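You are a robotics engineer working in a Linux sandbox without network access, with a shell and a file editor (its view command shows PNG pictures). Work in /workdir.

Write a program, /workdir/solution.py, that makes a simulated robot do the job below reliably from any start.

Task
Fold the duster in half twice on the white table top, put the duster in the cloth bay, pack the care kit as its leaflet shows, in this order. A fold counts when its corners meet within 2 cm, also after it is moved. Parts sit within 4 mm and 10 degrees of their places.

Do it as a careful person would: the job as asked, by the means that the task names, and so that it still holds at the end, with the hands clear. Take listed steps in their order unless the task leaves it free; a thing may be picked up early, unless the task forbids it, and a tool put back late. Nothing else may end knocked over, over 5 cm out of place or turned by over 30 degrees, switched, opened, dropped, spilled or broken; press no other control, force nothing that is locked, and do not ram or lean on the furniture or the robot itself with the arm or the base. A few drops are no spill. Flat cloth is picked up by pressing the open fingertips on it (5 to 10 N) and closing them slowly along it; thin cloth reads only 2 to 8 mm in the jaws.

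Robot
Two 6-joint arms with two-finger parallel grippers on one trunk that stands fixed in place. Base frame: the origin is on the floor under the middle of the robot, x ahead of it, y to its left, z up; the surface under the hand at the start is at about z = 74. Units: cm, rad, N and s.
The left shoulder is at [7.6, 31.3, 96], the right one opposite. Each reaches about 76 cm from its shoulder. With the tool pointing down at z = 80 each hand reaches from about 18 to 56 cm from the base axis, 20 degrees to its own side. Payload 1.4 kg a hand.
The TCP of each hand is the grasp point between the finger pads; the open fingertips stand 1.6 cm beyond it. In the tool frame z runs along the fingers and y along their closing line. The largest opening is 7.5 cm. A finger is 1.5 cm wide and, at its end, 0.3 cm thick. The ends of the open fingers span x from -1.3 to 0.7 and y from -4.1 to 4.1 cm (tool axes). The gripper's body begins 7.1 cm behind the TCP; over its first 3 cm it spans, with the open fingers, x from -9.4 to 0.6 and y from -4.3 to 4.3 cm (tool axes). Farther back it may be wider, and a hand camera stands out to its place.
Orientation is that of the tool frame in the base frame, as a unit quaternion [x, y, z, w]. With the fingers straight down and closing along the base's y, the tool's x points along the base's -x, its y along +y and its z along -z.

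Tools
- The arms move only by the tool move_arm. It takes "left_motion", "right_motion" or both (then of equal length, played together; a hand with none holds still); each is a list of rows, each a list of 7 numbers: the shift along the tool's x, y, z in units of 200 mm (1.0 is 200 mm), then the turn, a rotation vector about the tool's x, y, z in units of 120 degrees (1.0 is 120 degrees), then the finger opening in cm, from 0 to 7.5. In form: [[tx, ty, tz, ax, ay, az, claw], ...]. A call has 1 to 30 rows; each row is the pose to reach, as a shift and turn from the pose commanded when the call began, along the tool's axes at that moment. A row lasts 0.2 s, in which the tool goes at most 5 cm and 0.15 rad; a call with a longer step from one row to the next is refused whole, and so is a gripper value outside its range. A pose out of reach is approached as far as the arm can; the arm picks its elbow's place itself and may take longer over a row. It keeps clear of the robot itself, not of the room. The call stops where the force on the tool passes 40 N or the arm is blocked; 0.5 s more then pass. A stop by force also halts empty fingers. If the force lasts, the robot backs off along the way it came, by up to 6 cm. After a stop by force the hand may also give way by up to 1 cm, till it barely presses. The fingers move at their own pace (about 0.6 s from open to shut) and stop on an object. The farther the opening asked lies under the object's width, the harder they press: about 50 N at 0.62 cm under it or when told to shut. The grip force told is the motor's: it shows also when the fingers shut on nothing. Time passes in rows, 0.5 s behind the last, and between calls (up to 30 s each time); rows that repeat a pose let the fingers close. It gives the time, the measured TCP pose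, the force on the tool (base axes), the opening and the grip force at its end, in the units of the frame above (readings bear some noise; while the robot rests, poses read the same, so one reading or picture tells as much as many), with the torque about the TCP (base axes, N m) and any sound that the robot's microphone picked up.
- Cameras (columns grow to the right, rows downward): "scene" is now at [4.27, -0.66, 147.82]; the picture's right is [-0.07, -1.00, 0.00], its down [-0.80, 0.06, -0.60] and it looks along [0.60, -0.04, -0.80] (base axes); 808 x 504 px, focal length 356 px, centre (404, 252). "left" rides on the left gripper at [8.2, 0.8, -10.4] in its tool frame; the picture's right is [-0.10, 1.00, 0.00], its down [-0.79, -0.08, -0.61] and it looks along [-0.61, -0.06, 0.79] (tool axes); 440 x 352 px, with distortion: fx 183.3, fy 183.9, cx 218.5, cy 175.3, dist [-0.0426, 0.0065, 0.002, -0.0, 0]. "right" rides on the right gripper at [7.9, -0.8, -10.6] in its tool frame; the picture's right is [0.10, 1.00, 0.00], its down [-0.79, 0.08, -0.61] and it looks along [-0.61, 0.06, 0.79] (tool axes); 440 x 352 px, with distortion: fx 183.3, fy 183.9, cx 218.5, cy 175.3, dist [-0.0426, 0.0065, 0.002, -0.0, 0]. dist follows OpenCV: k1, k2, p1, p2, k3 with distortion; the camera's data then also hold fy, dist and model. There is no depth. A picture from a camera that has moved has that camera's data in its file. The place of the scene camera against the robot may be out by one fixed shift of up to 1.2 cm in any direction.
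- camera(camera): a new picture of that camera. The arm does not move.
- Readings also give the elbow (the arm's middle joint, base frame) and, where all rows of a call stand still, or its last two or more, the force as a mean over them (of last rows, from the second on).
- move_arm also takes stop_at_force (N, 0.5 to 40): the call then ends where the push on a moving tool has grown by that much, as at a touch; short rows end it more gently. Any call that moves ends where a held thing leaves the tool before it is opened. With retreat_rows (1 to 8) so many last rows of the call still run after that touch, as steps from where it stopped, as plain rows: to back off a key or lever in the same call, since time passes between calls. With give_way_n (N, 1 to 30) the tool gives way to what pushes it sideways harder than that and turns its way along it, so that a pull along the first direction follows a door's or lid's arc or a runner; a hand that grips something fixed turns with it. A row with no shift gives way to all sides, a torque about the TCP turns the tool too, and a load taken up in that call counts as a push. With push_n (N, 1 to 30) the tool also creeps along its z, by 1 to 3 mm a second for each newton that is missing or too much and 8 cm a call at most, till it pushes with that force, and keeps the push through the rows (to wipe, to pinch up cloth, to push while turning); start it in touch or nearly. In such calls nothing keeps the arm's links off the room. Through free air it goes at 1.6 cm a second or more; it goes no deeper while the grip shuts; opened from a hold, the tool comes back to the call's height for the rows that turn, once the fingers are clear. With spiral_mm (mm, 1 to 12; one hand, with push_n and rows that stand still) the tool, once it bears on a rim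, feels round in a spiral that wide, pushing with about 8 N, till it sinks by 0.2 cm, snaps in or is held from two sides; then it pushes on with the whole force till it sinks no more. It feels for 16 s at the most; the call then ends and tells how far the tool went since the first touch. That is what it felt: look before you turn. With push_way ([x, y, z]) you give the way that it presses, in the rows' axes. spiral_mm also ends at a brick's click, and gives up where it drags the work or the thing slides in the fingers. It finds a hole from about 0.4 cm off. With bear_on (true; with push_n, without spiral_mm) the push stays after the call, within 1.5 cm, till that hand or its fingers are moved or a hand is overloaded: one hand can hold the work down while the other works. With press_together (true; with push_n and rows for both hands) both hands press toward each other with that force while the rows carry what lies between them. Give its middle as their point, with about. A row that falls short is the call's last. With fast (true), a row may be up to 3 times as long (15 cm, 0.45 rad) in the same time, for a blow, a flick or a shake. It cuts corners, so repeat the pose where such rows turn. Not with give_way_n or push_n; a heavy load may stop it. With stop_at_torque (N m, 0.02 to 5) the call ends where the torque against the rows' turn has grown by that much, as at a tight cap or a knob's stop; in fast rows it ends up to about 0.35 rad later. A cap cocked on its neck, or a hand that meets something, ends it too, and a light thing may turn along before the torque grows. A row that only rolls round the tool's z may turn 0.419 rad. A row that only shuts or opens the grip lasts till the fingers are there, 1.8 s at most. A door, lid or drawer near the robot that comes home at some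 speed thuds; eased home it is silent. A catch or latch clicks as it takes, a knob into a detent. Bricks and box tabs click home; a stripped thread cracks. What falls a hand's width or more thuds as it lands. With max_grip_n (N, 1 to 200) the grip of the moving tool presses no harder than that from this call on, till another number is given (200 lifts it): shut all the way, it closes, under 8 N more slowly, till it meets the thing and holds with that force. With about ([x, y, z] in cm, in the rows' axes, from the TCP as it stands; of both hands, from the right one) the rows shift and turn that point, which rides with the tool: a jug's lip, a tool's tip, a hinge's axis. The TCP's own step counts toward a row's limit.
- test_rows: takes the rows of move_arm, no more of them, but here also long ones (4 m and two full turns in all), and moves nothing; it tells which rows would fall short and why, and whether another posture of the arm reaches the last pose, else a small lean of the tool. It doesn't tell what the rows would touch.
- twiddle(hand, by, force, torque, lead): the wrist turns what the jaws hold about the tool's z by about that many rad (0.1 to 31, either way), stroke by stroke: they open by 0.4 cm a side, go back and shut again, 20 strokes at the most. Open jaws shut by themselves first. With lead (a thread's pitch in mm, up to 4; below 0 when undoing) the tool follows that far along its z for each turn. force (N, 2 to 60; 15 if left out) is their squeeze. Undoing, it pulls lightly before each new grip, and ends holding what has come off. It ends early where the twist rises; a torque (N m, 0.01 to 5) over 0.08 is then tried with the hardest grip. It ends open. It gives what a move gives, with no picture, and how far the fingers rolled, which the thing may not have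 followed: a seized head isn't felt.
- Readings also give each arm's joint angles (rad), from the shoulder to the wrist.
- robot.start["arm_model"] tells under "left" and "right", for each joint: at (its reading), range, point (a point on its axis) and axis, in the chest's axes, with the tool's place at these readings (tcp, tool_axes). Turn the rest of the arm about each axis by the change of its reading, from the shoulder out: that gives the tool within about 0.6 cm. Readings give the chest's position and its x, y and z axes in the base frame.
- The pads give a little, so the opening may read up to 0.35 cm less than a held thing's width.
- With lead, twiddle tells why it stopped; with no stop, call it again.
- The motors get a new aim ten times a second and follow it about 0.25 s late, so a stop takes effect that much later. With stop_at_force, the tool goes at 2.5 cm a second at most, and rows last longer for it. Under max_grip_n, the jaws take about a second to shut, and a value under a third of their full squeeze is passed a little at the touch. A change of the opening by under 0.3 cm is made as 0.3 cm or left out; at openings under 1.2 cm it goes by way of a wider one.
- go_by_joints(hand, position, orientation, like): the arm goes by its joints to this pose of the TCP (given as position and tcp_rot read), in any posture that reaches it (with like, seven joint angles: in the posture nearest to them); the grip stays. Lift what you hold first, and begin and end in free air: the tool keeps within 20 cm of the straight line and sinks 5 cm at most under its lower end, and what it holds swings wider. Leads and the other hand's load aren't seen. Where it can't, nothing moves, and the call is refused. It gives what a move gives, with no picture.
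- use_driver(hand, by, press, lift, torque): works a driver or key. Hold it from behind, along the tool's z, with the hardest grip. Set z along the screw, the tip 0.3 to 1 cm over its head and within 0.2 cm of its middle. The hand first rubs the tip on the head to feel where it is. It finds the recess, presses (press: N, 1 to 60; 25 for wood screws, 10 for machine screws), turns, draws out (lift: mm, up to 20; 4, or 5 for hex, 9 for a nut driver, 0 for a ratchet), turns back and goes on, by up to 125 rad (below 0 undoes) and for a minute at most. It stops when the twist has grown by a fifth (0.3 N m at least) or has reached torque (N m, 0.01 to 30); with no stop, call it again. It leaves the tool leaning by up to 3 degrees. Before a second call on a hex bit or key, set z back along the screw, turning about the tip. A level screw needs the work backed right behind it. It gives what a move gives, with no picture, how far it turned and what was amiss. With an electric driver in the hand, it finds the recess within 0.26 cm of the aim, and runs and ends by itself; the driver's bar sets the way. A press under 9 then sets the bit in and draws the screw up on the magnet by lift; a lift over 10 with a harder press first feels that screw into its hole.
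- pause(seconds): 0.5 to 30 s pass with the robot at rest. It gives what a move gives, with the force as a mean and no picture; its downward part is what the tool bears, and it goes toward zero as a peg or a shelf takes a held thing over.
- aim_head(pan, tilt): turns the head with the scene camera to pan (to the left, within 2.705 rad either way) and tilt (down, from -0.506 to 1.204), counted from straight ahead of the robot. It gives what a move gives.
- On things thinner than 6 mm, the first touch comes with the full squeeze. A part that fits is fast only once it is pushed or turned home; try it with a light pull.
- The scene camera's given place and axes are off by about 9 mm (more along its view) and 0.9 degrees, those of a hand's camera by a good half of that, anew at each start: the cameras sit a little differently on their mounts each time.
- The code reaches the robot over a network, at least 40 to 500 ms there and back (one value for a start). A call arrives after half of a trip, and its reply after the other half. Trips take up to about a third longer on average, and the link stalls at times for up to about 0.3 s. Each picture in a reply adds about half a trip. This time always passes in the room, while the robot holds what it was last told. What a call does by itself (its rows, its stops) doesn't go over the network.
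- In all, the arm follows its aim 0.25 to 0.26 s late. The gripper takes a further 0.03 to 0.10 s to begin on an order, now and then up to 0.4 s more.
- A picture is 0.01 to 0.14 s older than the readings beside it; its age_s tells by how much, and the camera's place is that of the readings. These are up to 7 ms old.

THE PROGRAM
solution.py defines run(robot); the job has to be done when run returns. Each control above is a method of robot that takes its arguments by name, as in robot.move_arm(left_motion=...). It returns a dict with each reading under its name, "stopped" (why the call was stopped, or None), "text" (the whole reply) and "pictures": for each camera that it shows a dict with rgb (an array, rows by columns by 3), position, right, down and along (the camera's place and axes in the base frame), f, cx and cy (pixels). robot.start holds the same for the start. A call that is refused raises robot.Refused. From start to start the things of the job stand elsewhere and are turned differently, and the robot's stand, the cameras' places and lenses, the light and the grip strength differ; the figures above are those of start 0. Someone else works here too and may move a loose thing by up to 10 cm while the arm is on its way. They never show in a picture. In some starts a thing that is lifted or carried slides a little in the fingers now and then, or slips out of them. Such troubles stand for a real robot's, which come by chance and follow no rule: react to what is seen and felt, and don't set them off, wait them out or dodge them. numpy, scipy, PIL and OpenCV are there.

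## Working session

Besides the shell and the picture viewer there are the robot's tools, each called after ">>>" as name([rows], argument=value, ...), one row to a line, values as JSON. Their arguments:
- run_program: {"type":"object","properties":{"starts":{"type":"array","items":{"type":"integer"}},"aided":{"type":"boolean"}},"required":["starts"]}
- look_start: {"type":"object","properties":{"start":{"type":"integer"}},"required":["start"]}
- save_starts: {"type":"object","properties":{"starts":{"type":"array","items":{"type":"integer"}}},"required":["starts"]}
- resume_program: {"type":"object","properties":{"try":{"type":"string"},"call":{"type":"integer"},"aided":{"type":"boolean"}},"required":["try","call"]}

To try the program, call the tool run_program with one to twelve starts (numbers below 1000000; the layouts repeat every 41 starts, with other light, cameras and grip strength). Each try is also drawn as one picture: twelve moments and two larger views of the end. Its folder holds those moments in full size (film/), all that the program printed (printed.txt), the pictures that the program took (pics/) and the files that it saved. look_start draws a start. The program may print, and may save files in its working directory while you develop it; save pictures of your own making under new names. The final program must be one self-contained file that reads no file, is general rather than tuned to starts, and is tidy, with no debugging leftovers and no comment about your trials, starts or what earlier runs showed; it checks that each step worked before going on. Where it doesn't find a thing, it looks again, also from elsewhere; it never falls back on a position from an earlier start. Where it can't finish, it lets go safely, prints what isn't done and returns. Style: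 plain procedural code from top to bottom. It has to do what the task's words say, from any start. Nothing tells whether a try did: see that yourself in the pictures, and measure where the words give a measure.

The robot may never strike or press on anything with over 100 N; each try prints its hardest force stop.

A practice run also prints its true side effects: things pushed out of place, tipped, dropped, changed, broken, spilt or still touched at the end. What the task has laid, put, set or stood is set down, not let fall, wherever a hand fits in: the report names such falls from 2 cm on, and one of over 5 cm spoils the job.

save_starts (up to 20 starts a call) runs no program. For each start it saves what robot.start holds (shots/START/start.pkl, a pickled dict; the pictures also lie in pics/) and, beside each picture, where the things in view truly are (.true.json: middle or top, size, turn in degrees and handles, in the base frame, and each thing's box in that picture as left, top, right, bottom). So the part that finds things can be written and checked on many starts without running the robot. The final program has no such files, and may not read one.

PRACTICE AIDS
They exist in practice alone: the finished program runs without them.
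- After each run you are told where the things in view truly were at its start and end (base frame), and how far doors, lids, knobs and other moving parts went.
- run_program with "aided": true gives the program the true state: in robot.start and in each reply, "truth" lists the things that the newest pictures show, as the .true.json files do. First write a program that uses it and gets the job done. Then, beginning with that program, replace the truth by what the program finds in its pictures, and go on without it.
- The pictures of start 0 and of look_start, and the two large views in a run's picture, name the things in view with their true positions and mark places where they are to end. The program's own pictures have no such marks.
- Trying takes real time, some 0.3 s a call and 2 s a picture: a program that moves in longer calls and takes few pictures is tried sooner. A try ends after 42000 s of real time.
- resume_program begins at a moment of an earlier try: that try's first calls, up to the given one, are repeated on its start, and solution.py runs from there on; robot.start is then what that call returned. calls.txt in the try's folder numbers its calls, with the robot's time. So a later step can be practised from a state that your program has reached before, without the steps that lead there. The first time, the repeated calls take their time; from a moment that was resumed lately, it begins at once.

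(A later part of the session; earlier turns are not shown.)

```bash
cd /workdir/runs; for r in 069_start11 072_start11 073_start1 077_start0 077_start24 080_start11 080_start24 080_start5 082_start1 082_start2 082_start4 082_start7 124_start14; do echo "$r: "; grep -E -B45 -m1 " GOT " $r/log.txt | grep -E " max |pinch right|bear" | tail -12 | awk '/bear/{printf "%s ", $4; next} {print}' | tail -4 | cut -c1-170; done; grep -l "def stow\|def tow" ../dev/*.py ../dev/*/*.py 2>/dev/null | tr '\n' ' '
```

```text
069_start11: 
072_start11: 
 578.0 SMOOTHED (0.5 -0.3 0.2) (-3.2 -1.1 1.3) (-3.2 -0.0 1.3) max 4.0
 605.9 PACKET (0.1 0.3 0.1) (1.6 -0.6 0.4) (0.6 0.7 0.2) max 1.8
0.79 -0.62 -0.32  635.3    pinch right [34.78 -7.28] down [0.33 0.18 0.2 ] got [2.85 1.07 0.29] gap 0.39 (3, array([5.9, 9.8]))
 635.3 GOT (0.3 0.3 0.2) (1.5 -0.6 0.4) (0.7 0.6 0.2) max 1.7
073_start1: 
 517.0 SMOOTHED (0.7 0.9 0.2) (0.9 1.0 0.8) (-0.2 -0.2 1.0) max 1.6
 538.4 PACKET (1.0 0.5 0.2) (1.1 0.6 0.8) (-0.3 -0.1 1.0) max 1.6
0.95 0.80 0.86 0.63 0.62 0.42  570.9    pinch right [ 37.32 -14.19] down [-0.12  0.13  0.16] got [0.98 2.7  0.24] gap 0.4 (2, array([ 5.6, 14. ]))
 570.9 GOT (0.9 0.7 0.1) (1.0 0.9 0.7) (0.1 0.4 0.8) max 1.5
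077_start0: 
 524.8 SMOOTHED (-0.0 0.2 0.1) (0.4 -1.1 0.6) (-1.2 -1.6 1.5) max 2.6
 544.7 PACKET (-0.0 0.2 0.1) (0.6 -1.0 0.6) (-0.8 -1.8 1.5) max 2.6
0.83 0.86 0.90 0.93 -1.00 -1.00  577.3    pinch right [31.55 -6.25] down [0.14 0.1  0.16] got [2.02 1.82 0.2 ] gap 0.27 (2, array([12.7,  8. ]))
 577.3 GOT (-0.0 0.2 0.1) (0.6 -1.2 0.7) (-0.8 -2.1 1.0) max 2.6
077_start24: 
 565.7 SMOOTHED (0.4 0.5 0.1) (-0.6 0.3 1.0) (-2.6 0.5 1.9) max 3.5
 581.6 PACKET (0.6 0.1 0.1) (-0.3 0.6 1.0) (-1.7 2.0 1.9) max 3.5
0.93 0.96 0.90 0.70 0.11  606.6    pinch right [ 45.15 -10.17] down [ 0.07 -0.    0.06] got [0.25 2.93 0.13] gap 0.24 (1, array([9.1, 5.3]))
 606.6 GOT (0.3 0.0 0.1) (-0.4 0.6 1.1) (-1.9 1.5 1.9) max 3.2
080_start11: 
 517.8 TWO (-0.4 0.1 0.1) (1.4 -0.5 1.4) (-0.8 -0.8 0.7) max 2.3
 538.5 PACKET (-0.3 0.2 0.1) (1.2 -0.8 1.4) (-0.9 -0.6 0.7) max 2.3
0.88 0.59 0.83 0.57 0.77 0.81  568.4    pinch right [ 36.22 -12.5 ] down [0.07 0.18 0.39] got [1.16 2.82 0.36] gap 0.33 (3, array([ 5.9, 12.8]))
 568.4 GOT (-0.3 0.2 0.1) (1.3 -0.9 1.2) (-0.9 -0.4 0.5) max 2.3
080_start24: 
 658.2 TWO (-0.4 0.5 0.1) (-0.3 -1.0 1.1) (-2.6 -0.6 1.7) max 3.1
 678.8 PACKET (-0.5 0.4 0.1) (-0.0 -1.0 1.1) (-2.5 -1.1 1.7) max 3.1
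0.83 0.77 0.88 0.83 0.80 0.82  708.0    pinch right [33.34 -4.85] down [ 0.14  0.2  -0.03] got [2.07 2.05 0.08] gap 0.24 (0, array([11.4,  8.7]))
 708.0 GOT (-0.5 0.5 0.3) (-0.4 -1.4 1.2) (-3.2 -1.1 1.4) max 3.6
080_start5: 
 625.3 TWO (-0.3 -0.3 1.2) (-2.2 1.5 1.3) (-3.1 0.4 0.9) max 3.2
 646.6 PACKET (-0.3 -0.2 1.2) (-1.9 1.8 1.3) (-3.0 0.8 0.9) max 3.2
0.80 1.00 0.90 0.86 0.96 -0.40  676.7    pinch right [ 33.93 -11.06] down [0.09 0.28 0.06] got [1.87 2.72 0.12] gap 0.28 (1, array([ 6.5, 12.6]))
 676.7 GOT (-0.1 0.0 0.9) (-1.3 1.8 0.9) (-2.5 1.1 0.8) max 2.9
082_start1: 
 583.5 IRONED right (-0.0 0.2 0.1) (0.0 -0.2 0.3) (-1.8 1.1 0.2) max 2.2 moved (1, array([0.7, 0.1]))
 605.9 PACKET (0.0 0.2 0.1) (-0.0 -0.2 0.3) (-1.6 1.3 0.2) max 2.2
0.76 0.84 0.89 0.72 0.82 0.88  648.6    pinch right [29.96 -8.44] down [-0.17  0.14  0.29] got [1.6  1.97 0.16] gap 0.38 (0, array([12.3, 14.2]))
 648.6 GOT (0.0 0.2 0.1) (0.2 -0.0 0.2) (-1.4 1.3 0.2) max 2.1
082_start2: 
 729.1 IRONED right (-0.7 2.3 0.4) (-1.0 0.5 0.2) (-2.7 1.8 2.2) max 3.8 moved (2, array([4.8, 6.4]))
 748.7 PACKET (-0.5 2.4 0.4) (-0.9 0.5 0.2) (-2.6 1.9 2.2) max 3.8
0.74 0.96 0.80 0.64 0.82 0.77  782.3    pinch right [39.23 -3.27] down [-0.09  0.1   0.26] got [1.66 1.75 0.3 ] gap 0.18 (2, array([ 8.4, 14.2]))
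 782.3 GOT (-0.4 2.3 0.3) (-0.6 0.6 0.2) (-2.6 3.0 2.0) max 4.4
082_start4: 
 820.2 IRONED right (-2.1 1.1 0.1) (-0.9 -1.5 1.3) (-2.0 -1.0 0.7) max 3.1 moved (0, array([-1.4, -0.5]))
 840.2 PACKET (-1.6 1.8 0.1) (-1.4 -1.1 1.3) (-2.2 -0.2 0.7) max 3.1
0.72 0.78 -0.47 -0.86 -0.41  874.1    pinch right [ 37.81 -10.28] down [0.18 0.15 0.13] got [0.65 1.19 0.16] gap 0.36 (2, array([ 7. , 15.3]))
 874.1 GOT (-1.7 1.6 0.1) (-1.4 -1.4 1.4) (-2.3 -0.6 0.5) max 3.3
082_start7: 
 569.6 IRONED right (0.5 -0.1 0.6) (-0.9 -1.7 0.8) (1.3 -2.3 0.1) max 2.6 moved (0, array([6.1, 4.1]))
 589.4 PACKET (0.5 -0.1 0.6) (-0.8 -1.7 0.8) (1.4 -2.2 0.1) max 2.6
0.74 0.89 1.00 0.85 -0.81 -1.00  618.6    pinch right [37.51 -3.08] down [0.11 0.19 0.09] got [1.16 1.21 0.08] gap 0.2 (0, array([12.5, 11.9]))
 618.6 GOT (0.6 -0.1 0.6) (-0.6 -1.4 0.6) (1.5 -2.2 0.1) max 2.7
124_start14: 
1.00 -0.15 0.96 -0.05 -0.54  413.9    pinch right [ 29.98 -11.17] down [-0.05 -0.16 -0.31] got [ 1.19  0.28 -0.27] gap 0.18 39.5 (1, array([-1.2, -1.8]))
0.92 1.00 0.84 1.00 0.07  467.5 GOT [[13.8, 14.3, 0.1], [13.8, 13.1, 2.4], [-14.9, 13.1, 0.8], [-14.7, 13.0, 0.1]] L [[-13.4, 1.3, 1.3]] 0.18 max 28.7
../dev/e_cloth.py ../dev/e_cloth_v10.py ../dev/e_cloth_v11.py ../dev/e_cloth_v12.py ../dev/e_cloth_v13.py ../dev/e_cloth_v14.py ../dev/e_cloth_v14b.py ../dev/e_cloth_v15.py ../dev/e_cloth_v16.py ../dev/e_cloth_v17.py ../dev/e_cloth_v5.py ../dev/e_cloth_v6.py ../dev/e_cloth_v7.py ../dev/e_cloth_v8.py ../dev/e_cloth_v9.py ../dev/j6.py 
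```

```bash
cd /workdir/dev; awk '/^def stow/{p=1} /^def corner_views/{p=0} p' e_cloth_v17.py; awk '/^def tow/{p=1} /^def stow/{p=0} p' e_cloth_v17.py | head -50; awk '/PACKET/{p=1} p' ../runs/171_start1/log.txt | cut -c1-220 | head -40
```

```text
def stow(outline):
    """Scoops up the corner where both creases meet, which holds all layers alike, and tows the duster into the bay."""
    middle, diagonal = diagonal_of(outline)
    inward, depth = unit(diagonal), 5.0
    hold = hold_at("right", middle - diagonal + inward * (depth - OUTSIDE) / 2,
                   angle_of(inward) - math.pi / 2 + np.array([0, 0.2, -0.2, 0.4]), 0.1, depth + OUTSIDE,
                   {"tip": middle - diagonal, "inward": inward})
    if hold is None:
        raise LostHold
    pose = take_up({"right": hold}, 8, 4)["right"]["pose"]
    watch("right", "got"); print("GOT", layers(heading(S["open corner"] - math.pi / 4)))  # DEV
    here, bay = tip_of("right")[:2], placed(np.array([BAY_X, 0, 0]), S["caddy"])[:2]
    way = heading(angle_of(S["caddy"][1][:, 0]) - 0.87)
    swing = wrap(angle_of(way) - angle_of(-diagonal))
    approach = np.maximum(bay - 25 * way, [28, -math.inf])
    stations = [(here - 2 * unit(diagonal), 3, 0), (0.6 * here + 0.4 * approach, 3, 0.6), (approach, 3.5, 1)]
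    stations += [(bay + way * gone, height, 1) for gone, height in ((-19, 6), (-14, 7), (-9, 6.5), (-1.5, 5.2))]
    carry_cloth({"right": [holding("right", spot, height, rot([0, 0, swing * share]) @ pose[1])
                           for spot, height, share in stations]}, 1.5)
    watch("right", "wall"); print("WALL", layers(heading(angle_of(-way) - math.pi / 4)))  # DEV
    carry_cloth({"right": [holding("right", bay + way * gone, height, rot([0, 0, swing]) @ pose[1])
                           for gone, height in ((2, 3.2), (5.5, 1.6))]}, 1.2)
    R = S["aim"]["right"][1]
    play([{"right": (*holding("right", bay + way * (5.5 + opening / 2), 1.6, R), opening)} for opening in (0.6, 1.2, 1.8, 2.4, 3.0, 3.0)])
    travel({"right": [(S["aim"]["right"][0] - R[:, 2] * 5, R), raised(S["aim"]["right"], 8.0)]}, 2.0)
    S["folds"], S["open corner"] = 3, angle_of(-way)
```

```bash
cd /workdir/dev; awk '/^def stow/{p=1} /^def corner_views|^def layers_meet|^def is_/{p=0} p' e_cloth_v9.py | head -50
```

```text
def stow(outline):
    """Scoops up the corner where both creases meet, which holds all layers alike, and tows the duster into the bay."""
    middle, diagonal = diagonal_of(outline)
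    inward, depth = unit(diagonal), 5.0
    hold = hold_at("right", middle - diagonal + inward * (depth - OUTSIDE) / 2,
                   angle_of(inward) - math.pi / 2 + np.array([0, 0.2, -0.2, 0.4]), 0.1,
                   {"tip": middle - diagonal, "inward": inward}, inward)
    if hold is None:
        raise LostHold
    pose = take_up({"right": hold}, depth + OUTSIDE, 8, 4)["right"]["pose"]
    watch("right", "got"); print("GOT", layers(heading(S["open corner"] - math.pi / 4)))  # DEV
    here, bay = tip_of("right")[:2], placed(np.array([BAY_X, 0, 0]), S["caddy"])[:2]
    way = heading(angle_of(S["caddy"][1][:, 0]) - 0.87)
    swing = wrap(angle_of(way) - angle_of(-diagonal))
    approach = np.maximum(bay - 25 * way, [28, -math.inf])
    stations = [(here - 2 * unit(diagonal), 3, 0), (0.6 * here + 0.4 * approach, 3, 0.6), (approach, 3.5, 1)]
    stations += [(bay + way * gone, height, 1) for gone, height in ((-19, 6), (-14, 7), (-9, 6.5), (-1.5, 5.2))]
    carry_cloth({"right": [holding("right", spot, height, rot([0, 0, swing * share]) @ pose[1])
                           for spot, height, share in stations]}, 1.5)
    watch("right", "wall"); print("WALL", layers(heading(angle_of(-way) - math.pi / 4)))  # DEV
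    carry_cloth({"right": [holding("right", bay + way * gone, height, rot([0, 0, swing]) @ pose[1])
                           for gone, height in ((2, 3.2), (5.5, 1.6))]}, 1.2)
    R = S["aim"]["right"][1]
    play([{"right": (*holding("right", bay + way * (5.5 + opening / 2), 1.6, R), opening)} for opening in (0.6, 1.2, 1.8, 2.4, 3.0, 3.0)])
    travel({"right": [(S["aim"]["right"][0] - R[:, 2] * 5, R), raised(S["aim"]["right"], 8.0)]}, 2.0)
    S["folds"], S["open corner"] = 3, angle_of(-way)


def corner_view(hand, outline):
    """A close picture of the folded duster's open corner, from outside and above."""
    middle, diagonal = diagonal_of(outline)
    spot = middle + diagonal - 2.5 * unit(diagonal)
    S["grip"][hand] = OPEN
    yaw = bearing(hand, spot) + np.clip(wrap(angle_of(-diagonal) - bearing(hand, spot)), -1.85, 1.85)
    go_over(hand, holding(hand, spot, 3.0 + 4 * level_at(spot), tool(yaw, 0.0)))
    return look(hand)
```

```bash
cd /workdir/dev; cp e_cloth.py e_cloth_v18b.py; cd ../runs; awk '/Not done: folding/{p=1} p' 184_start19/log.txt | grep -v -E "^ *[0-9.]+ (caddy_from|leans|stood|gripped)" | awk '/insert brown|insert yellow|shift left brown|shift left yellow/{p=1} p' | cut -c1-200 | head -90
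```

```text
1720.6 shift left brown pitch 0 cost 0.55 [51.58 30.62 77.  ] [27.5  -8.38 77.  ]
1724.7 look brown 0.66 [ 0.29 -0.22 -0.  ] [53.0, 30.1, 77.0]
1727.4 look brown 0.66 [-0.1 -0.  -0. ] [53.0, 30.1, 77.0]
1731.0 in hand 0.66 [-0.18 -0.    2.87] [0. 0. 0.] [0. 0. 0.]
1734.8 in hand 0.66 [-0.18 -0.    2.87] [0. 0. 0.] [0. 0. 0.]
1745.1 insert brown pitch 5 cost 0.60 [27.83 -8.4  77.  ] -90.0 0.0
1752.0 look brown 0.76 [ 0.11 -0.21 -0.  ] [29.2, -8.8, 77.0]
1754.0 look brown 0.75 [-0.06 -0.05 -0.  ] [29.2, -8.8, 77.0]
1755.7 in hand 0.48 [-0.02  0.    2.62] [0. 0. 0.] [0. 0. 0.]
1762.4 in hand 0.33 [-0.02  0.    2.62] [0.14 0.01 0.12] [0.   0.96 0.03]
1762.4 servo brown [ 0.7  -1.51 -1.9 ] [ 7.55  8.5  -0.6 ] caddy [ 0.23 -1.19 -0.82] err [ 0.3  -0.6  -0.64] [38.2, -44.5, 75.7]
1764.2 servo brown [0.   0.43 0.63] [0.51 0.03 1.01] caddy [-0.02 -0.4  -0.29] err [ 0.21 -0.02 -0.1 ] [38.2, -44.5, 75.7]
1765.2 servo brown [0.04 0.16 0.71] [-0.53 -0.6   0.28] caddy [-0.09 -0.21 -0.01] err [0.08 0.14 0.06] [38.2, -44.5, 75.7]
1766.3 servo brown [-0.26 -0.17 -0.64] [-0.05  0.35 -0.06] caddy [-0.22 -0.58 -0.58] err [-0.06 -0.32 -0.5 ] [38.2, -44.5, 75.7]
1771.0 entered [1 1] 0.03 right p [ 21.89 -50.41  80.64] aim [ 21.77 -50.31  80.39] F [1.3, -0.1, -0.1] T [0.01, -0.01, -0.04] gap 1.83 52.2 None
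1772.4 home 0.33 right p [ 21.87 -50.4   79.9 ] aim [ 21.77 -50.31  78.89] F [0.2, -0.3, 7.2] T [0.11, 0.11, 0.0] gap 1.83 52.0 None
1774.6 in pocket brown 0.57 at 0.75 low 0.45
1774.6 insert brown pitch 5 cost 0.70 [ 22.   -50.02  78.15] -90.0 0.0
1777.5 look brown 0.49 [-1.72 -1.17  0.  ] [23.3, -50.0, 77.4]
1779.4 look brown 0.50 [ 0.33 -0.03 -0.  ] [23.4, -50.0, 77.4]
1786.9 search brown 1 [23.3, -50.0, 77.4]
1791.7 search brown 3 [23.3, -50.0, 77.4]
1802.3 search brown 5 [23.3, -50.0, 77.4]
1812.8 search brown 7 [23.3, -50.0, 77.4]
1825.2 search brown 9 [23.3, -50.0, 77.4]
1835.7 search brown 11 [23.3, -50.0, 77.4]
1848.5 search brown 13 [23.3, -50.0, 77.4]
1848.5 Not done: packing the part 'brown' (the part 'brown' is not to be found).
1856.0 shift left yellow pitch -15 cost 1.69 [19.73 27.96 77.  ] [27.5  -8.38 77.  ]
1865.4 in hand 0.08 [-0.94 -0.    2.51] [0. 0. 0.] [0. 0. 0.]
1870.2 in hand 0.46 [-0.94 -0.    2.51] [-0.01 -0.01  0.7 ] [ 0.    0.83 -0.02]
1878.8 insert yellow pitch 5 cost 1.35 [27.7  -8.44 77.  ] -90.0 0.0
1884.6 look yellow 0.69 [-0.12  0.18 -0.  ] [28.9, -8.5, 77.0]
1887.3 look yellow 0.72 [-0.05 -0.   -0.  ] [28.9, -8.5, 77.0]
1889.4 in hand 0.38 [-0.19  0.    2.53] [0. 0. 0.] [0. 0. 0.]
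1896.5 in hand 0.46 [-0.19  0.    2.53] [0. 0. 0.] [0. 0. 0.]
1896.5 servo yellow [-0.36 -0.06 -1.46] [-7.66 -7.86  0.02] caddy [ 0.28 -0.91 -0.37] err [ 0.39 -0.06 -0.46] [38.2, -44.5, 75.7]
1897.9 servo yellow [ 0.26 -0.16  0.35] [-1.01 -0.74  0.05] caddy [ 0.48 -0.92 -0.16] err [ 0.43 -0.14 -0.32] [38.2, -44.5, 75.7]
1898.9 servo yellow [0.06 0.05 0.05] [ 0.33  0.15 -0.03] caddy [ 0.47 -0.91 -0.16] err [ 0.48 -0.06 -0.28] [38.2, -44.5, 75.7]
1903.0 entered [-1 -1] 1.52 right p [ 22.62 -39.83  82.37] aim [ 22.48 -39.54  80.78] F [-3.8, 0.2, 19.6] T [0.15, 0.11, 0.04] gap 1.81 52.4 None
1904.1 in hand 0.42 [-0.19  0.    2.53] [0. 0. 0.] [0. 0. 0.]
1904.1 servo yellow [-0.6   0.67 -1.05] [-8.35 -8.82  0.34] caddy [ 0.34 -0.83 -0.34] err [ 0.44 -0.01 -0.4 ] [38.2, -44.5, 75.7]
1905.5 servo yellow [ 0.08 -0.02  0.1 ] [-0.5  -0.09 -0.11] caddy [ 0.52 -0.91 -0.16] err [ 0.52 -0.06 -0.29] [38.2, -44.5, 75.7]
1909.5 entered [-1 -1] 1.55 right p [ 22.65 -39.87  82.37] aim [ 22.5  -39.59  80.77] F [-1.7, -0.4, 19.5] T [0.19, 0.13, 0.04] gap 1.81 51.5 None
1910.5 in hand 0.42 [-0.19  0.    2.53] [0. 0. 0.] [0. 0. 0.]
1910.5 servo yellow [-0.49  0.64 -1.  ] [-8.6  -9.03 -0.03] caddy [ 0.33 -0.87 -0.35] err [ 0.33 -0.1  -0.45] [38.3, -44.5, 75.7]
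1911.8 servo yellow [-0.    0.08  0.04] [-0.02  0.13  0.3 ] caddy [ 0.52 -0.91 -0.05] err [ 0.44 -0.08 -0.22] [38.3, -44.5, 75.7]
1915.9 entered [-1 -1] 1.45 right p [ 22.67 -39.81  82.35] aim [ 22.54 -39.52  80.81] F [-3.5, -0.3, 19.5] T [0.15, 0.1, 0.02] gap 1.81 52.3 None
1916.8 in hand 0.41 [-0.19  0.    2.53] [0. 0. 0.] [0. 0. 0.]
1916.8 servo yellow [-0.5   0.63 -1.05] [-8.32 -8.57  0.11] caddy [ 0.34 -0.86 -0.32] err [ 0.3  -0.08 -0.41] [38.3, -44.5, 75.7]
1918.2 servo yellow [0.04 0.03 0.06] [-0.05 -0.05  0.31] caddy [ 0.52 -0.91 -0.13] err [ 0.38 -0.12 -0.24] [38.3, -44.5, 75.7]
1922.3 entered [-1 -1] 1.47 right p [ 22.68 -39.91  82.33] aim [ 22.55 -39.55  80.77] F [-2.8, -0.7, 22.9] T [0.23, 0.13, -0.01] gap 1.81 51.8 None
1923.2 in hand 0.41 [-0.19  0.    2.53] [0. 0. 0.] [0. 0. 0.]
1923.2 servo yellow [-0.45  0.6  -0.95] [-8.57 -8.68  0.08] caddy [ 0.37 -0.82 -0.4 ] err [ 0.36  0.01 -0.43] [38.3, -44.5, 75.7]
1924.7 servo yellow [-0.03  0.05 -0.08] [-0.05 -0.17  0.  ] caddy [ 0.48 -0.94 -0.22] err [ 0.39 -0.14 -0.38] [38.3, -44.5, 75.7]
1928.7 entered [-1 -1] 1.59 right p [ 22.79 -39.9   82.36] aim [ 22.53 -39.55  80.69] F [-2.0, -0.7, 22.8] T [0.05, 0.28, 0.0] gap 1.81 52.1 None
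1929.7 in hand 0.43 [-0.19  0.    2.53] [0. 0. 0.] [0. 0. 0.]
1929.7 servo yellow [-0.5   0.58 -0.95] [-8.76 -8.93  0.58] caddy [ 0.4  -0.79 -0.35] err [ 0.36  0.01 -0.38] [38.3, -44.5, 75.7]
1931.0 servo yellow [0.06 0.05 0.14] [ 0.15  0.23 -0.15] caddy [ 0.56 -0.94 -0.05] err [ 0.48 -0.11 -0.25] [38.3, -44.5, 75.7]
1935.0 entered [-1 -1] 1.45 right p [ 22.72 -39.87  82.37] aim [ 22.58 -39.58  80.86] F [-2.8, 0.0, 18.6] T [0.11, 0.13, 0.0] gap 1.81 52.2 None
1942.7 in hand 0.37 [-0.19  0.    2.53] [0. 0. 0.] [0. 0. 0.]
1950.6 caddy 0.6793461931917059 [ 37.13 -44.48  74.  ] 0.08077392970395307 [38.3, -44.5, 75.7]
1950.6 insert yellow pitch 5 cost 1.29 [ 27.7  -26.62  77.  ] -90.0 0.0
1956.0 look yellow 0.70 [-0.23  0.26 -0.  ] [28.8, -26.4, 77.0]
1958.7 look yellow 0.72 [ 0.17  0.04 -0.  ] [28.8, -26.4, 77.0]
1962.2 in hand 0.42 [-0.13  0.    2.68] [0. 0. 0.] [0. 0. 0.]
1970.0 in hand 0.46 [-0.13  0.    2.68] [0. 0. 0.] [0. 0. 0.]
1970.0 servo yellow [-0.37  0.04 -1.47] [-7.64 -8.04  0.09] caddy [ 0.33 -0.87 -0.43] err [ 0.32 -0.07 -0.48] [38.3, -44.5, 75.7]
1971.5 servo yellow [ 0.35 -0.2   0.42] [-0.89 -0.52 -0.09] caddy [ 0.54 -0.88 -0.17] err [ 0.4  -0.07 -0.37] [38.3, -44.5, 75.7]
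1972.5 servo yellow [ 0.17 -0.08  0.13] [0.24 0.07 0.28] caddy [ 0.53 -0.88 -0.21] err [ 0.4  -0.09 -0.3 ] [38.3, -44.5, 75.7]
1973.5 servo yellow [-0.08  0.1  -0.01] [ 0.41 -0.    0.16] caddy [ 0.55 -0.85 -0.2 ] err [ 0.35 -0.1  -0.34] [38.3, -44.5, 75.7]
1977.5 entered [-1 -1] 1.54 right p [ 22.83 -39.91  82.51] aim [ 22.6  -39.54  80.98] F [-3.2, 0.3, 18.8] T [0.14, 0.15, 0.01] gap 1.81 51.3 None
1978.5 in hand 0.46 [-0.13  0.    2.68] [0. 0. 0.] [0. 0. 0.]
1978.5 servo yellow [-0.61  0.64 -0.93] [-8.24 -8.87  0.24] caddy [ 0.37 -0.85 -0.35] err [ 0.34 -0.08 -0.39] [38.3, -44.5, 75.7]
1979.9 servo yellow [0.13 0.04 0.09] [-0.48 -0.09 -0.2 ] caddy [ 0.63 -0.86 -0.12] err [ 0.47 -0.09 -0.3 ] [38.3, -44.5, 75.7]
1983.9 entered [-1 -1] 1.51 right p [ 22.87 -39.97  82.53] aim [ 22.66 -39.58  81.  ] F [-2.1, -0.3, 18.3] T [0.19, 0.14, -0.01] gap 1.81 51.7 None
1984.9 in hand 0.44 [-0.13  0.    2.68] [0. 0. 0.] [0. 0. 0.]
1984.9 servo yellow [-0.6   0.69 -0.99] [-8.59 -8.7   0.18] caddy [ 0.4  -0.87 -0.28] err [ 0.43 -0.05 -0.36] [38.3, -44.5, 75.7]
1986.4 servo yellow [ 0.02 -0.01  0.02] [ 0.14 -0.07  0.05] caddy [ 0.6  -0.95 -0.12] err [ 0.45 -0.18 -0.25] [38.3, -44.5, 75.7]
1990.5 entered [-1 -1] 1.49 right p [ 22.84 -39.92  82.49] aim [ 22.63 -39.61  80.92] F [-1.8, 0.8, 19.8] T [-0.05, 0.33, -0.04] gap 1.81 51.7 None
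1991.4 in hand 0.47 [-0.13  0.    2.68] [0. 0. 0.] [0. 0. 0.]
1991.4 servo yellow [-0.62  0.62 -0.97] [-8.71 -8.85  0.37] caddy [ 0.41 -0.84 -0.36] err [ 0.43 -0.03 -0.42] [38.3, -44.5, 75.7]
1992.9 servo yellow [ 0.02  0.07 -0.04] [ 0.21  0.24 -0.  ] caddy [ 0.61 -0.89 -0.19] err [ 0.44 -0.05 -0.34] [38.3, -44.5, 75.7]
1996.9 entered [-1 -1] 1.56 right p [ 22.82 -39.97  82.5 ] aim [ 22.61 -39.61  80.87] F [-2.9, -1.0, 20.9] T [0.15, 0.16, 0.0] gap 1.81 52.1 None
1997.8 in hand 0.43 [-0.13  0.    2.68] [0. 0. 0.] [0. 0. 0.]
1997.8 servo yellow [-0.69  0.8  -0.91] [-8.56 -8.81  0.33] caddy [ 0.43 -0.72 -0.33] err [ 0.46 -0.01 -0.38] [38.3, -44.5, 75.7]
1999.2 servo yellow [ 0.15 -0.09  0.07] [-0.13 -0.1  -0.13] caddy [ 0.71 -0.94 -0.08] err [ 0.6  -0.13 -0.19] [38.3, -44.5, 75.7]
2003.2 entered [-1 -1] 1.49 right p [ 22.86 -39.93  82.51] aim [ 22.7  -39.62  80.95] F [-2.6, 0.2, 19.2] T [0.17, 0.15, 0.03] gap 1.81 51.7 None
2004.2 in hand 0.39 [-0.13  0.    2.68] [0. 0. 0.] [0. 0. 0.]
2004.2 servo yellow [-0.71  0.75 -0.95] [-8.35 -8.8   0.08] caddy [ 0.45 -0.86 -0.34] err [ 0.43 -0.1  -0.4 ] [38.3, -44.5, 75.7]
```

```bash
cd /workdir/runs; awk '$1>2020' 184_start19/log.txt | grep -E "insert|shift|entered|in pocket|search|Not done|home|look white|servo white|Packed" | cut -c1-175 | head -50; echo; grep -E "calib|fix|rms|caddy 0" 184_start19/log.txt | head -5 | cut -c1-250; head -12 184_start19/log.txt | cut -c1-250
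```

```text
2025.1 insert yellow pitch 5 cost 1.29 [ 27.76 -26.61  77.  ] -90.0 0.0
2049.3 entered [-1 -1] 1.59 right p [ 22.82 -39.97  82.4 ] aim [ 22.61 -39.6   80.74] F [-4.6, 0.2, 22.2] T [0.17, 0.11, -0.01] gap 1.81 51.8 None
2055.8 entered [-1 -1] 1.51 right p [ 22.82 -39.87  82.39] aim [ 22.62 -39.58  80.82] F [-3.0, 0.8, 20.5] T [0.02, 0.27, 0.05] gap 1.81 52.0 None
2062.2 entered [-1 -1] 1.53 right p [ 22.86 -39.86  82.39] aim [ 22.62 -39.56  80.78] F [-3.0, -0.2, 21.3] T [0.06, 0.2, 0.02] gap 1.81 52.4 None
2069.5 entered [-1 -1] 1.55 right p [ 22.85 -39.88  82.42] aim [ 22.65 -39.49  80.82] F [-2.3, -0.3, 18.9] T [0.11, 0.08, 0.05] gap 1.81 52.1 None
2075.9 entered [-1 -1] 1.51 right p [ 22.87 -39.87  82.41] aim [ 22.67 -39.61  80.88] F [-2.1, -0.2, 21.4] T [0.11, 0.24, 0.07] gap 1.81 51.6 None
2082.4 entered [-1 -1] 1.58 right p [ 22.9 -39.9  82.4] aim [ 22.68 -39.58  80.77] F [-2.8, -0.9, 21.0] T [0.14, 0.17, 0.05] gap 1.81 52.4 None
2097.8 insert yellow pitch 5 cost 1.29 [ 27.72 -26.61  77.  ] -90.0 0.0
2122.9 entered [-1 -1] 1.51 right p [ 22.92 -39.89  82.48] aim [ 22.69 -39.59  80.87] F [-3.1, 0.9, 21.5] T [-0.03, 0.29, -0.01] gap 1.81 52.0 None
2129.4 entered [-1 -1] 1.52 right p [ 22.9  -39.82  82.51] aim [ 22.7  -39.48  80.93] F [-2.4, -0.8, 18.7] T [0.11, 0.15, 0.04] gap 1.81 51.8 None
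2135.9 entered [-1 -1] 1.44 right p [ 23.   -39.88  82.51] aim [ 22.83 -39.54  80.97] F [-3.3, 0.6, 18.3] T [0.08, 0.12, 0.01] gap 1.81 51.8 None
2142.2 entered [-1 -1] 1.48 right p [ 22.96 -39.76  82.47] aim [ 22.77 -39.48  80.94] F [-3.4, -1.1, 21.2] T [0.18, 0.17, 0.07] gap 1.81 52.3 None
2148.8 entered [-1 -1] 1.50 right p [ 23.   -39.81  82.5 ] aim [ 22.76 -39.51  80.95] F [-2.6, 0.2, 17.9] T [0.13, 0.16, 0.04] gap 1.81 52.3 None
2155.3 entered [-1 -1] 1.52 right p [ 22.95 -39.83  82.49] aim [ 22.76 -39.53  80.92] F [-2.8, 1.0, 22.5] T [-0.05, 0.29, 0.01] gap 1.81 51.3 None
2170.8 insert yellow pitch 5 cost 1.29 [ 27.78 -26.62  77.  ] -90.0 0.0
2196.7 entered [-1 -1] 1.55 right p [ 22.99 -39.83  82.51] aim [ 22.77 -39.46  80.92] F [-3.1, -0.1, 19.2] T [0.17, 0.13, 0.03] gap 1.81 52.1 None
2203.1 entered [-1 -1] 1.44 right p [ 23.03 -39.74  82.5 ] aim [ 22.85 -39.45  80.98] F [-4.0, -0.3, 19.7] T [0.16, 0.19, 0.02] gap 1.81 52.2 None
2209.5 entered [-1 -1] 1.52 right p [ 23.   -39.82  82.52] aim [ 22.8  -39.46  80.88] F [-2.5, -1.2, 19.7] T [0.11, 0.1, 0.03] gap 1.81 52.0 None
2216.0 entered [-1 -1] 1.50 right p [ 22.97 -39.74  82.51] aim [ 22.76 -39.44  80.92] F [-3.1, -0.5, 19.2] T [0.13, 0.14, -0.01] gap 1.81 52.1 None
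2222.4 entered [-1 -1] 1.53 right p [ 22.95 -39.71  82.5 ] aim [ 22.74 -39.39  80.88] F [-3.5, -0.6, 20.5] T [0.12, 0.15, 0.03] gap 1.81 52.4 None
2228.8 entered [-1 -1] 1.53 right p [ 22.99 -39.74  82.52] aim [ 22.81 -39.46  80.9 ] F [-3.1, -0.1, 19.3] T [0.14, 0.12, 0.01] gap 1.81 51.3 None
2244.2 insert yellow pitch 5 cost 1.29 [ 27.72 -26.65  77.  ] -90.0 0.0
2270.2 entered [-1 -1] 1.48 right p [ 23.02 -39.9   82.62] aim [ 22.81 -39.62  81.04] F [-3.3, 0.1, 20.4] T [0.18, 0.12, 0.01] gap 1.81 51.3 None
2276.6 entered [-1 -1] 1.52 right p [ 22.99 -39.95  82.62] aim [ 22.79 -39.61  80.99] F [-4.7, 0.6, 22.9] T [0.21, 0.15, 0.02] gap 1.81 52.3 None
2283.1 entered [-1 -1] 1.55 right p [ 23.01 -39.94  82.61] aim [ 22.77 -39.59  80.95] F [-3.4, 0.5, 20.3] T [0.18, 0.12, 0.04] gap 1.81 52.0 None
2289.6 entered [-1 -1] 1.47 right p [ 23.06 -39.99  82.61] aim [ 22.88 -39.6   81.02] F [-4.5, 0.9, 21.6] T [0.22, 0.16, 0.03] gap 1.81 52.2 None
2295.9 entered [-1 -1] 1.50 right p [ 23.12 -39.92  82.64] aim [ 22.86 -39.6   81.04] F [-2.9, 0.0, 18.4] T [0.1, 0.19, 0.01] gap 1.81 51.9 None
2302.2 entered [-1 -1] 1.48 right p [ 23.02 -39.87  82.61] aim [ 22.87 -39.56  81.03] F [-2.6, 0.0, 19.4] T [0.17, 0.09, 0.0] gap 1.81 52.1 None
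2317.8 insert yellow pitch 5 cost 1.29 [ 27.7  -26.65  77.  ] -90.0 0.0
2345.1 entered [-1 -1] 1.61 right p [ 23.1  -39.83  82.57] aim [ 22.92 -39.56  80.92] F [-3.6, -0.6, 20.2] T [0.17, 0.18, 0.06] gap 1.81 51.8 None
2351.5 entered [-1 -1] 1.59 right p [ 23.09 -39.82  82.6 ] aim [ 22.93 -39.55  80.89] F [-3.3, -0.2, 21.8] T [0.19, 0.15, 0.04] gap 1.81 52.2 None
2357.8 entered [-1 -1] 1.51 right p [ 23.12 -39.86  82.56] aim [ 22.94 -39.58  80.97] F [-2.5, 0.3, 18.5] T [0.08, 0.2, 0.0] gap 1.81 52.2 None
2365.4 entered [-1 -1] 1.61 right p [ 23.21 -39.93  82.56] aim [ 23.01 -39.58  80.88] F [-3.1, -0.4, 21.4] T [0.17, 0.17, 0.03] gap 1.81 51.9 None
2371.8 entered [-1 -1] 1.55 right p [ 23.15 -39.87  82.57] aim [ 22.97 -39.54  80.93] F [-3.4, 0.1, 20.2] T [0.18, 0.16, 0.01] gap 1.81 51.6 None
2378.2 entered [-1 -1] 1.57 right p [ 23.13 -39.87  82.56] aim [ 22.94 -39.59  80.9 ] F [-3.3, 0.1, 19.0] T [0.18, 0.16, -0.01] gap 1.81 51.8 None
2399.2 insert yellow pitch 5 cost 1.29 [ 27.74 -26.56  77.  ] -90.0 0.0
2425.0 entered [-1 -1] 1.60 right p [ 23.16 -40.01  82.6 ] aim [ 22.93 -39.67  80.91] F [-3.5, 0.4, 21.3] T [0.2, 0.14, 0.03] gap 1.83 52.4 None
2431.3 entered [-1 -1] 1.57 right p [ 23.19 -39.99  82.59] aim [ 22.95 -39.66  80.89] F [-3.6, -0.3, 21.2] T [0.22, 0.17, 0.01] gap 1.81 51.4 None
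2437.8 entered [-1 -1] 1.56 right p [ 23.19 -40.05  82.61] aim [ 23.   -39.71  80.93] F [-2.8, 0.1, 19.7] T [0.19, 0.11, 0.02] gap 1.81 52.1 None
2444.1 entered [-1 -1] 1.58 right p [ 23.13 -39.96  82.6 ] aim [ 22.96 -39.62  80.92] F [-3.8, -0.9, 20.0] T [0.19, 0.17, 0.02] gap 1.81 52.0 None
2450.4 entered [-1 -1] 1.56 right p [ 23.19 -39.91  82.6 ] aim [ 22.95 -39.63  80.9 ] F [-3.1, -0.6, 20.1] T [0.2, 0.13, 0.04] gap 1.81 51.7 None
2456.7 entered [-1 -1] 1.56 right p [ 23.12 -39.97  82.62] aim [ 22.97 -39.62  80.92] F [-4.4, 0.2, 19.3] T [0.15, 0.14, 0.03] gap 1.81 52.3 None
2473.3 insert yellow pitch 5 cost 1.29 [ 27.73 -26.64  77.  ] -90.0 0.0
2500.1 entered [-1 -1] 1.56 right p [ 23.18 -40.06  82.67] aim [ 23.   -39.77  81.05] F [-4.2, -0.2, 18.2] T [0.14, 0.12, 0.02] gap 1.83 52.2 None
2506.4 entered [-1 -1] 1.57 right p [ 23.09 -39.92  82.66] aim [ 22.95 -39.63  80.95] F [-3.9, -0.1, 19.4] T [0.22, 0.13, 0.04] gap 1.81 52.3 None
2512.8 entered [-1 -1] 1.52 right p [ 23.24 -39.96  82.69] aim [ 23.05 -39.67  81.03] F [-4.1, 0.0, 18.4] T [0.21, 0.18, 0.02] gap 1.81 51.1 None
2519.2 entered [-1 -1] 1.53 right p [ 23.1  -40.01  82.67] aim [ 22.96 -39.69  81.02] F [-3.0, -0.5, 18.8] T [0.2, 0.07, 0.0] gap 1.81 51.7 None
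2525.6 entered [-1 -1] 1.53 right p [ 23.21 -40.02  82.67] aim [ 23.03 -39.7   81.01] F [-3.5, -0.8, 20.4] T [0.22, 0.13, 0.05] gap 1.81 52.8 None
2531.9 entered [-1 -1] 1.52 right p [ 23.14 -39.96  82.67] aim [ 23.04 -39.67  81.06] F [-3.8, 0.1, 20.3] T [0.22, 0.14, 0.03] gap 1.81 51.9 None
2548.3 Not done: packing the part 'yellow' (the part 'yellow' is not in its pocket).

  38.8 caddy 0.8082703499483067 [ 36.91 -44.52  74.  ] table [ 50.   -11.88] {'black': -9.15, 'brown': -5.45, 'yellow': 5.45, 'white': 9.15}
  38.8 shift caddy 0 0
1459.2 caddy 0.8554755191349125 [ 36.99 -44.47  74.  ] 0.08093246791216446 [38.2, -44.5, 75.7]
1531.0 caddy 0.8561154004907028 [ 37.  -44.5  74. ] 0.09044579216834067 [38.2, -44.5, 75.7]
1950.6 caddy 0.6793461931917059 [ 37.13 -44.48  74.  ] 0.08077392970395307 [38.3, -44.5, 75.7]
  38.8 labels [[0.   0.   0.   0.9 ]
 [0.   0.   1.28 0.  ]
 [0.   0.83 0.   0.  ]
 [0.66 0.   0.   0.62]]
  38.8 caddy 0.8082703499483067 [ 36.91 -44.52  74.  ] table [ 50.   -11.88] {'black': -9.15, 'brown': -5.45, 'yellow': 5.45, 'white': 9.15}
  38.8 search pot 9 0.67 [62.9 17.5 76.9] [64.1, 17.1, 76.9]
  38.8 search tin 9 0.86 [34.  36.7 76.3] [35.1, 36.2, 76.3]
  38.8 search bottle 9 0.71 [28.1  8.3 79.6] [29.2, 7.9, 79.6]
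  38.8 search cork 9 0.80 [42.4 33.9 77.7] [43.6, 33.5, 77.7]
  38.8 search black 9 0.75 [37.9 10.6 77. ] [39.0, 10.3, 77.0]
  38.8 search brown 9 0.73 [58.9  7.9 77. ] [60.0, 7.6, 77.0]
  38.8 search yellow 9 0.76 [19.7 28.  77. ] [20.8, 27.5, 77.0]
```

```bash
cd /workdir/dev; cat b_cal.py
```

```text
# ---------------------------------------------------------------- calibration

# Poses of the left hand (x, y, z, yaw, pitch, roll) from which it surveys the room; the right hand mirrors them.
SURVEY = [(26, 38, 95, 0.3, 0.0, 0.0), (38, 34, 93, -0.5, 0.15, 0.25), (47, 30, 95, 0.1, 0.55, 0.0),
          (30, 24, 94, 0.6, 0.0, 0.0), (25, 22, 99, -0.3, 0.2, -0.3), (45, 12, 94, -0.45, 0.5, 0.25),
          (32, 10, 94, -1.2, 0.05, 0.0), (34, 8, 93, 0.1, 0.1, -0.25)]
FINGER_POINTS = np.array([[0.72, 3.86, 1.38], [0.72, -3.86, 1.38]])
NO_CHANGE = (np.zeros(3), np.eye(3))


def gripper_silhouette(views):
    """What stays dark in all of a hand's pictures is its own gripper. Gives that mask and the fingertips' pixels."""
    brightest = np.max([view["rgb"].max(2) for view in views], 0)
    fine = cv2.resize(brightest, None, fx=4, fy=4, interpolation=cv2.INTER_CUBIC)
    tips = []
    for guess in project(dict(views[0], pose=S["fix"][views[0]["name"]]["told mount"]), FINGER_POINTS):
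        corner = ((guess + 0.5) * 4).astype(int) - 80
        patch = fine[corner[1]:corner[1] + 190, corner[0]:corner[0] + 160]
        level = (np.percentile(patch, 5) + np.median(patch[:40])) / 2
        _, labels, stats, _ = cv2.connectedComponentsWithStats((patch < level).astype(np.uint8))
        rows, columns = np.nonzero(labels == 1 + np.argmax(stats[1:, cv2.CC_STAT_AREA]))
        tips.append((corner + [columns[rows < rows.min() + 4].mean() + 0.5, rows.min()]) / 4 - 0.5)
    return (brightest < level).astype(np.uint8), np.array(tips)


def features(cam, hidden):
    """The picture's key points as rays with descriptors, and its straight edges as normals of their planes."""
    grey = cv2.cvtColor(cam["rgb"], cv2.COLOR_RGB2GRAY)
    free = 1 - cv2.dilate(hidden, np.ones((15, 15), np.uint8))
    points, marks = cv2.SIFT_create(1500, contrastThreshold=0.015).detectAndCompute(
        np.uint8(np.sqrt(grey / 255) * 255), free)
    ends = cv2.createLineSegmentDetector().detect(grey)[0].reshape(-1, 2, 2)
    ends = ends[(np.linalg.norm(ends[:, 0] - ends[:, 1], axis=1) > 25) & (sample(free, ends.mean(1)) > 0)]
    return {"rays": sights(cam, np.array([point.pt for point in points]) - 0.25),
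            "marks": np.sqrt(marks / marks.sum(1, keepdims=True)),
            "edges": unit(np.cross(sights(cam, ends[:, 0]), sights(cam, ends[:, 1])))}


def matching_rays(a, b, pose_a, pose_b, slack):
    """Pairs of key points that look alike and whose rays meet within slack."""
    rays_a, rays_b, base = a["rays"] @ pose_a[1].T, b["rays"] @ pose_b[1].T, unit(pose_b[0] - pose_a[0])
    meet = (np.abs(unit(np.cross(base, rays_a)) @ rays_b.T) < slack) & \
           ((rays_a @ base)[:, None] > rays_b @ base - slack)
    alike = np.where(meet, a["marks"] @ b["marks"].T, 0)
    i, j = np.arange(len(alike)), alike.argmax(1)
    best, mutual = alike[i, j], alike.argmax(0)[j] == i
    alike[i, j] = 0
    good = mutual & (best > 0.88) & (1 - best < 0.62 * (1 - alike.max(1)))
    return np.stack([a["rays"][i[good]], b["rays"][j[good]]], 1)


def arm_fix(hand, change, lean):
    """Joint offsets, the column's shift and lean, and the tool's offset on the wrist, from 15 and 2 numbers."""
    tilt = rot([*lean, 0])
    return {"joints": change[:6], "base": (BASE[hand] - tilt @ BASE[hand] + change[6:9], tilt),
            "tool": nudged(NO_CHANGE, change[9:15])}


def fit_calibration(views):
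    """Adjusts the arms and the scene camera till all pictures agree and the room's edges are plumb and level."""
    arm = [0.012, 0.012, 0.004, 0.03, 0.03, 0.04, 0.8, 0.25, 0.1] + [0.05] * 3 + [0.006] * 3
    backlash = [0.0025, 0.0008, 0.0008, 0.0014, 0.002, 0.002]
    spread = np.array(2 * arm + [0.015] * 2 + [1.0] * 3 + [0.02] * 3 + len(views) * backlash)
    found = [features(view, S["own gripper"].get(view["name"], 0 * view["rgb"][..., 0])) for view in views]
    joints = [view["name"] in SIDE and joints_for(
        view["name"], *chain(view["pose"], inverse(S["fix"][view["name"]]["told mount"]))) for view in views]

    def fixes(x):
        return {"left": arm_fix("left", x[:15], x[30:32]), "right": arm_fix("right", x[15:30], x[30:32])}

    def poses(x):
        result, fix = [], fixes(x)
        for view, q, play_now in zip(views, joints, x[38:].reshape(-1, 6)):
            name = view["name"]
            if name == "scene":
                result.append(nudged(view["pose"], x[32:38]))
            else:
                wrist = chain(fix[name]["base"], pose_for(name, q + fix[name]["joints"] + play_now))
                result.append(chain(chain(wrist, fix[name]["tool"]), S["fix"][name]["mount"]))
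        return result

    def errors(x):
        p, R = (np.array(part) for part in zip(*poses(x)))
        a, b = np.einsum("nkij,nkj->kni", R[pairs], rays)
        base = p[pairs[:, 1]] - p[pairs[:, 0]]
        miss = (np.cross(base, a) * b).sum(1) / np.linalg.norm(np.hstack([np.cross(base, a), np.cross(base, b)]), axis=1)
        return np.concatenate([miss, (R[edge_view, edge_axis] * edges).sum(1)])

    x = np.zeros(len(spread))
    for slack, edge_slack, scales in ((0.13, 0.0, (0.05, 0.02, 0.008)), (0.03, 0.03, (0.01, 0.005)),
                                      (0.012, 0.012, (0.004, 0.004))):
        now = poses(x)
        matches = {(i, j): matching_rays(found[i], found[j], now[i], now[j], slack)
                   for i in range(len(views)) for j in range(i)}
        matches = {pair: both for pair, both in matches.items() if len(both) >= 4}
        pairs = np.array([pair for pair, both in matches.items() for _ in both])
        rays = np.vstack(list(matches.values()))
        edge_view = np.concatenate([np.full(len(one["edges"]), i) for i, one in enumerate(found)])
        edges = np.vstack([one["edges"] for one in found])
        off_axis = np.abs(np.vstack([one["edges"] @ pose[1].T for one, pose in zip(found, now)]))
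        straight_ones = off_axis.min(1) < edge_slack
        edge_view, edges, edge_axis = edge_view[straight_ones], edges[straight_ones], off_axis.argmin(1)[straight_ones]
        x = robust_fit(errors, x, spread, scales)
    for hand, fix in fixes(x).items():
        S["fix"][hand].update(fix)
    S["fix"]["scene"] = x[32:38]
    S["dev x"] = x  # DEV
    return int((np.abs(errors(x)[:len(pairs)]) < 0.005).sum())


def fit_mount(hand, views, tools):
    """Finds how the camera sits on the gripper from where the fingertips show in its pictures."""
    told = [chain(inverse(held_at), view["pose"]) for view, held_at in zip(views, tools)]
    told = (np.mean([p for p, _ in told], 0), Rotation.from_matrix([R for _, R in told]).mean().as_matrix())
    S["fix"][hand]["told mount"] = told
    S["own gripper"][hand], tips = gripper_silhouette(views)
    change = robust_fit(lambda x: (project(dict(views[0], pose=nudged(told, x)), FINGER_POINTS) - tips).ravel(),
                        np.zeros(6), [0.4] * 3 + [0.005] * 3, (5, 1, 0.3))
    S["fix"][hand]["mount"] = nudged(told, change)
    S["dev mount " + hand] = change  # DEV


def calibrate():
    """Surveys the room with all three cameras and works out the arms' and cameras' errors. Gives the pictures."""
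    S["grip"] = {hand: OPEN for hand in SIDE}
    park("left", "right")
    note(S["robot"].aim_head(pan=0.0, tilt=1.03))
    views, tools = [raw_picture("scene")], {hand: [] for hand in SIDE}
    for both in zip(SURVEY, SURVEY[::-1]):
        travel({hand: [(np.array([x, y * SIDE[hand], z], float), tool(yaw * SIDE[hand], pitch, roll * SIDE[hand]))]
                for hand, (x, y, z, yaw, pitch, roll) in zip(SIDE, both)})
        note(S["robot"].pause(seconds=0.5))
        for hand in SIDE:
            views.append(raw_picture(hand))
            tools[hand].append(S["read"][hand])
    park("left", "right")
    for hand in SIDE:
        fit_mount(hand, [view for view in views if view["name"] == hand], tools[hand])
    if fit_calibration(views) < 250:
        raise Failed("the cameras' pictures could not be brought to agree")
    note(S["last"])
    for hand in SIDE:
        S["aim"][hand] = true_pose(hand, S["sent"][hand])
    return [calibrated(view) for view in views]


def begin(robot):
    S.clear()
    S.update(robot=robot, read={}, pose={}, sent={}, aim={}, grip={hand: OPEN for hand in SIDE},
             fix={hand: arm_fix(hand, np.zeros(15), np.zeros(2)) for hand in SIDE})
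    S["own gripper"] = {}
    note(robot.start)
    resync("left", "right")
```

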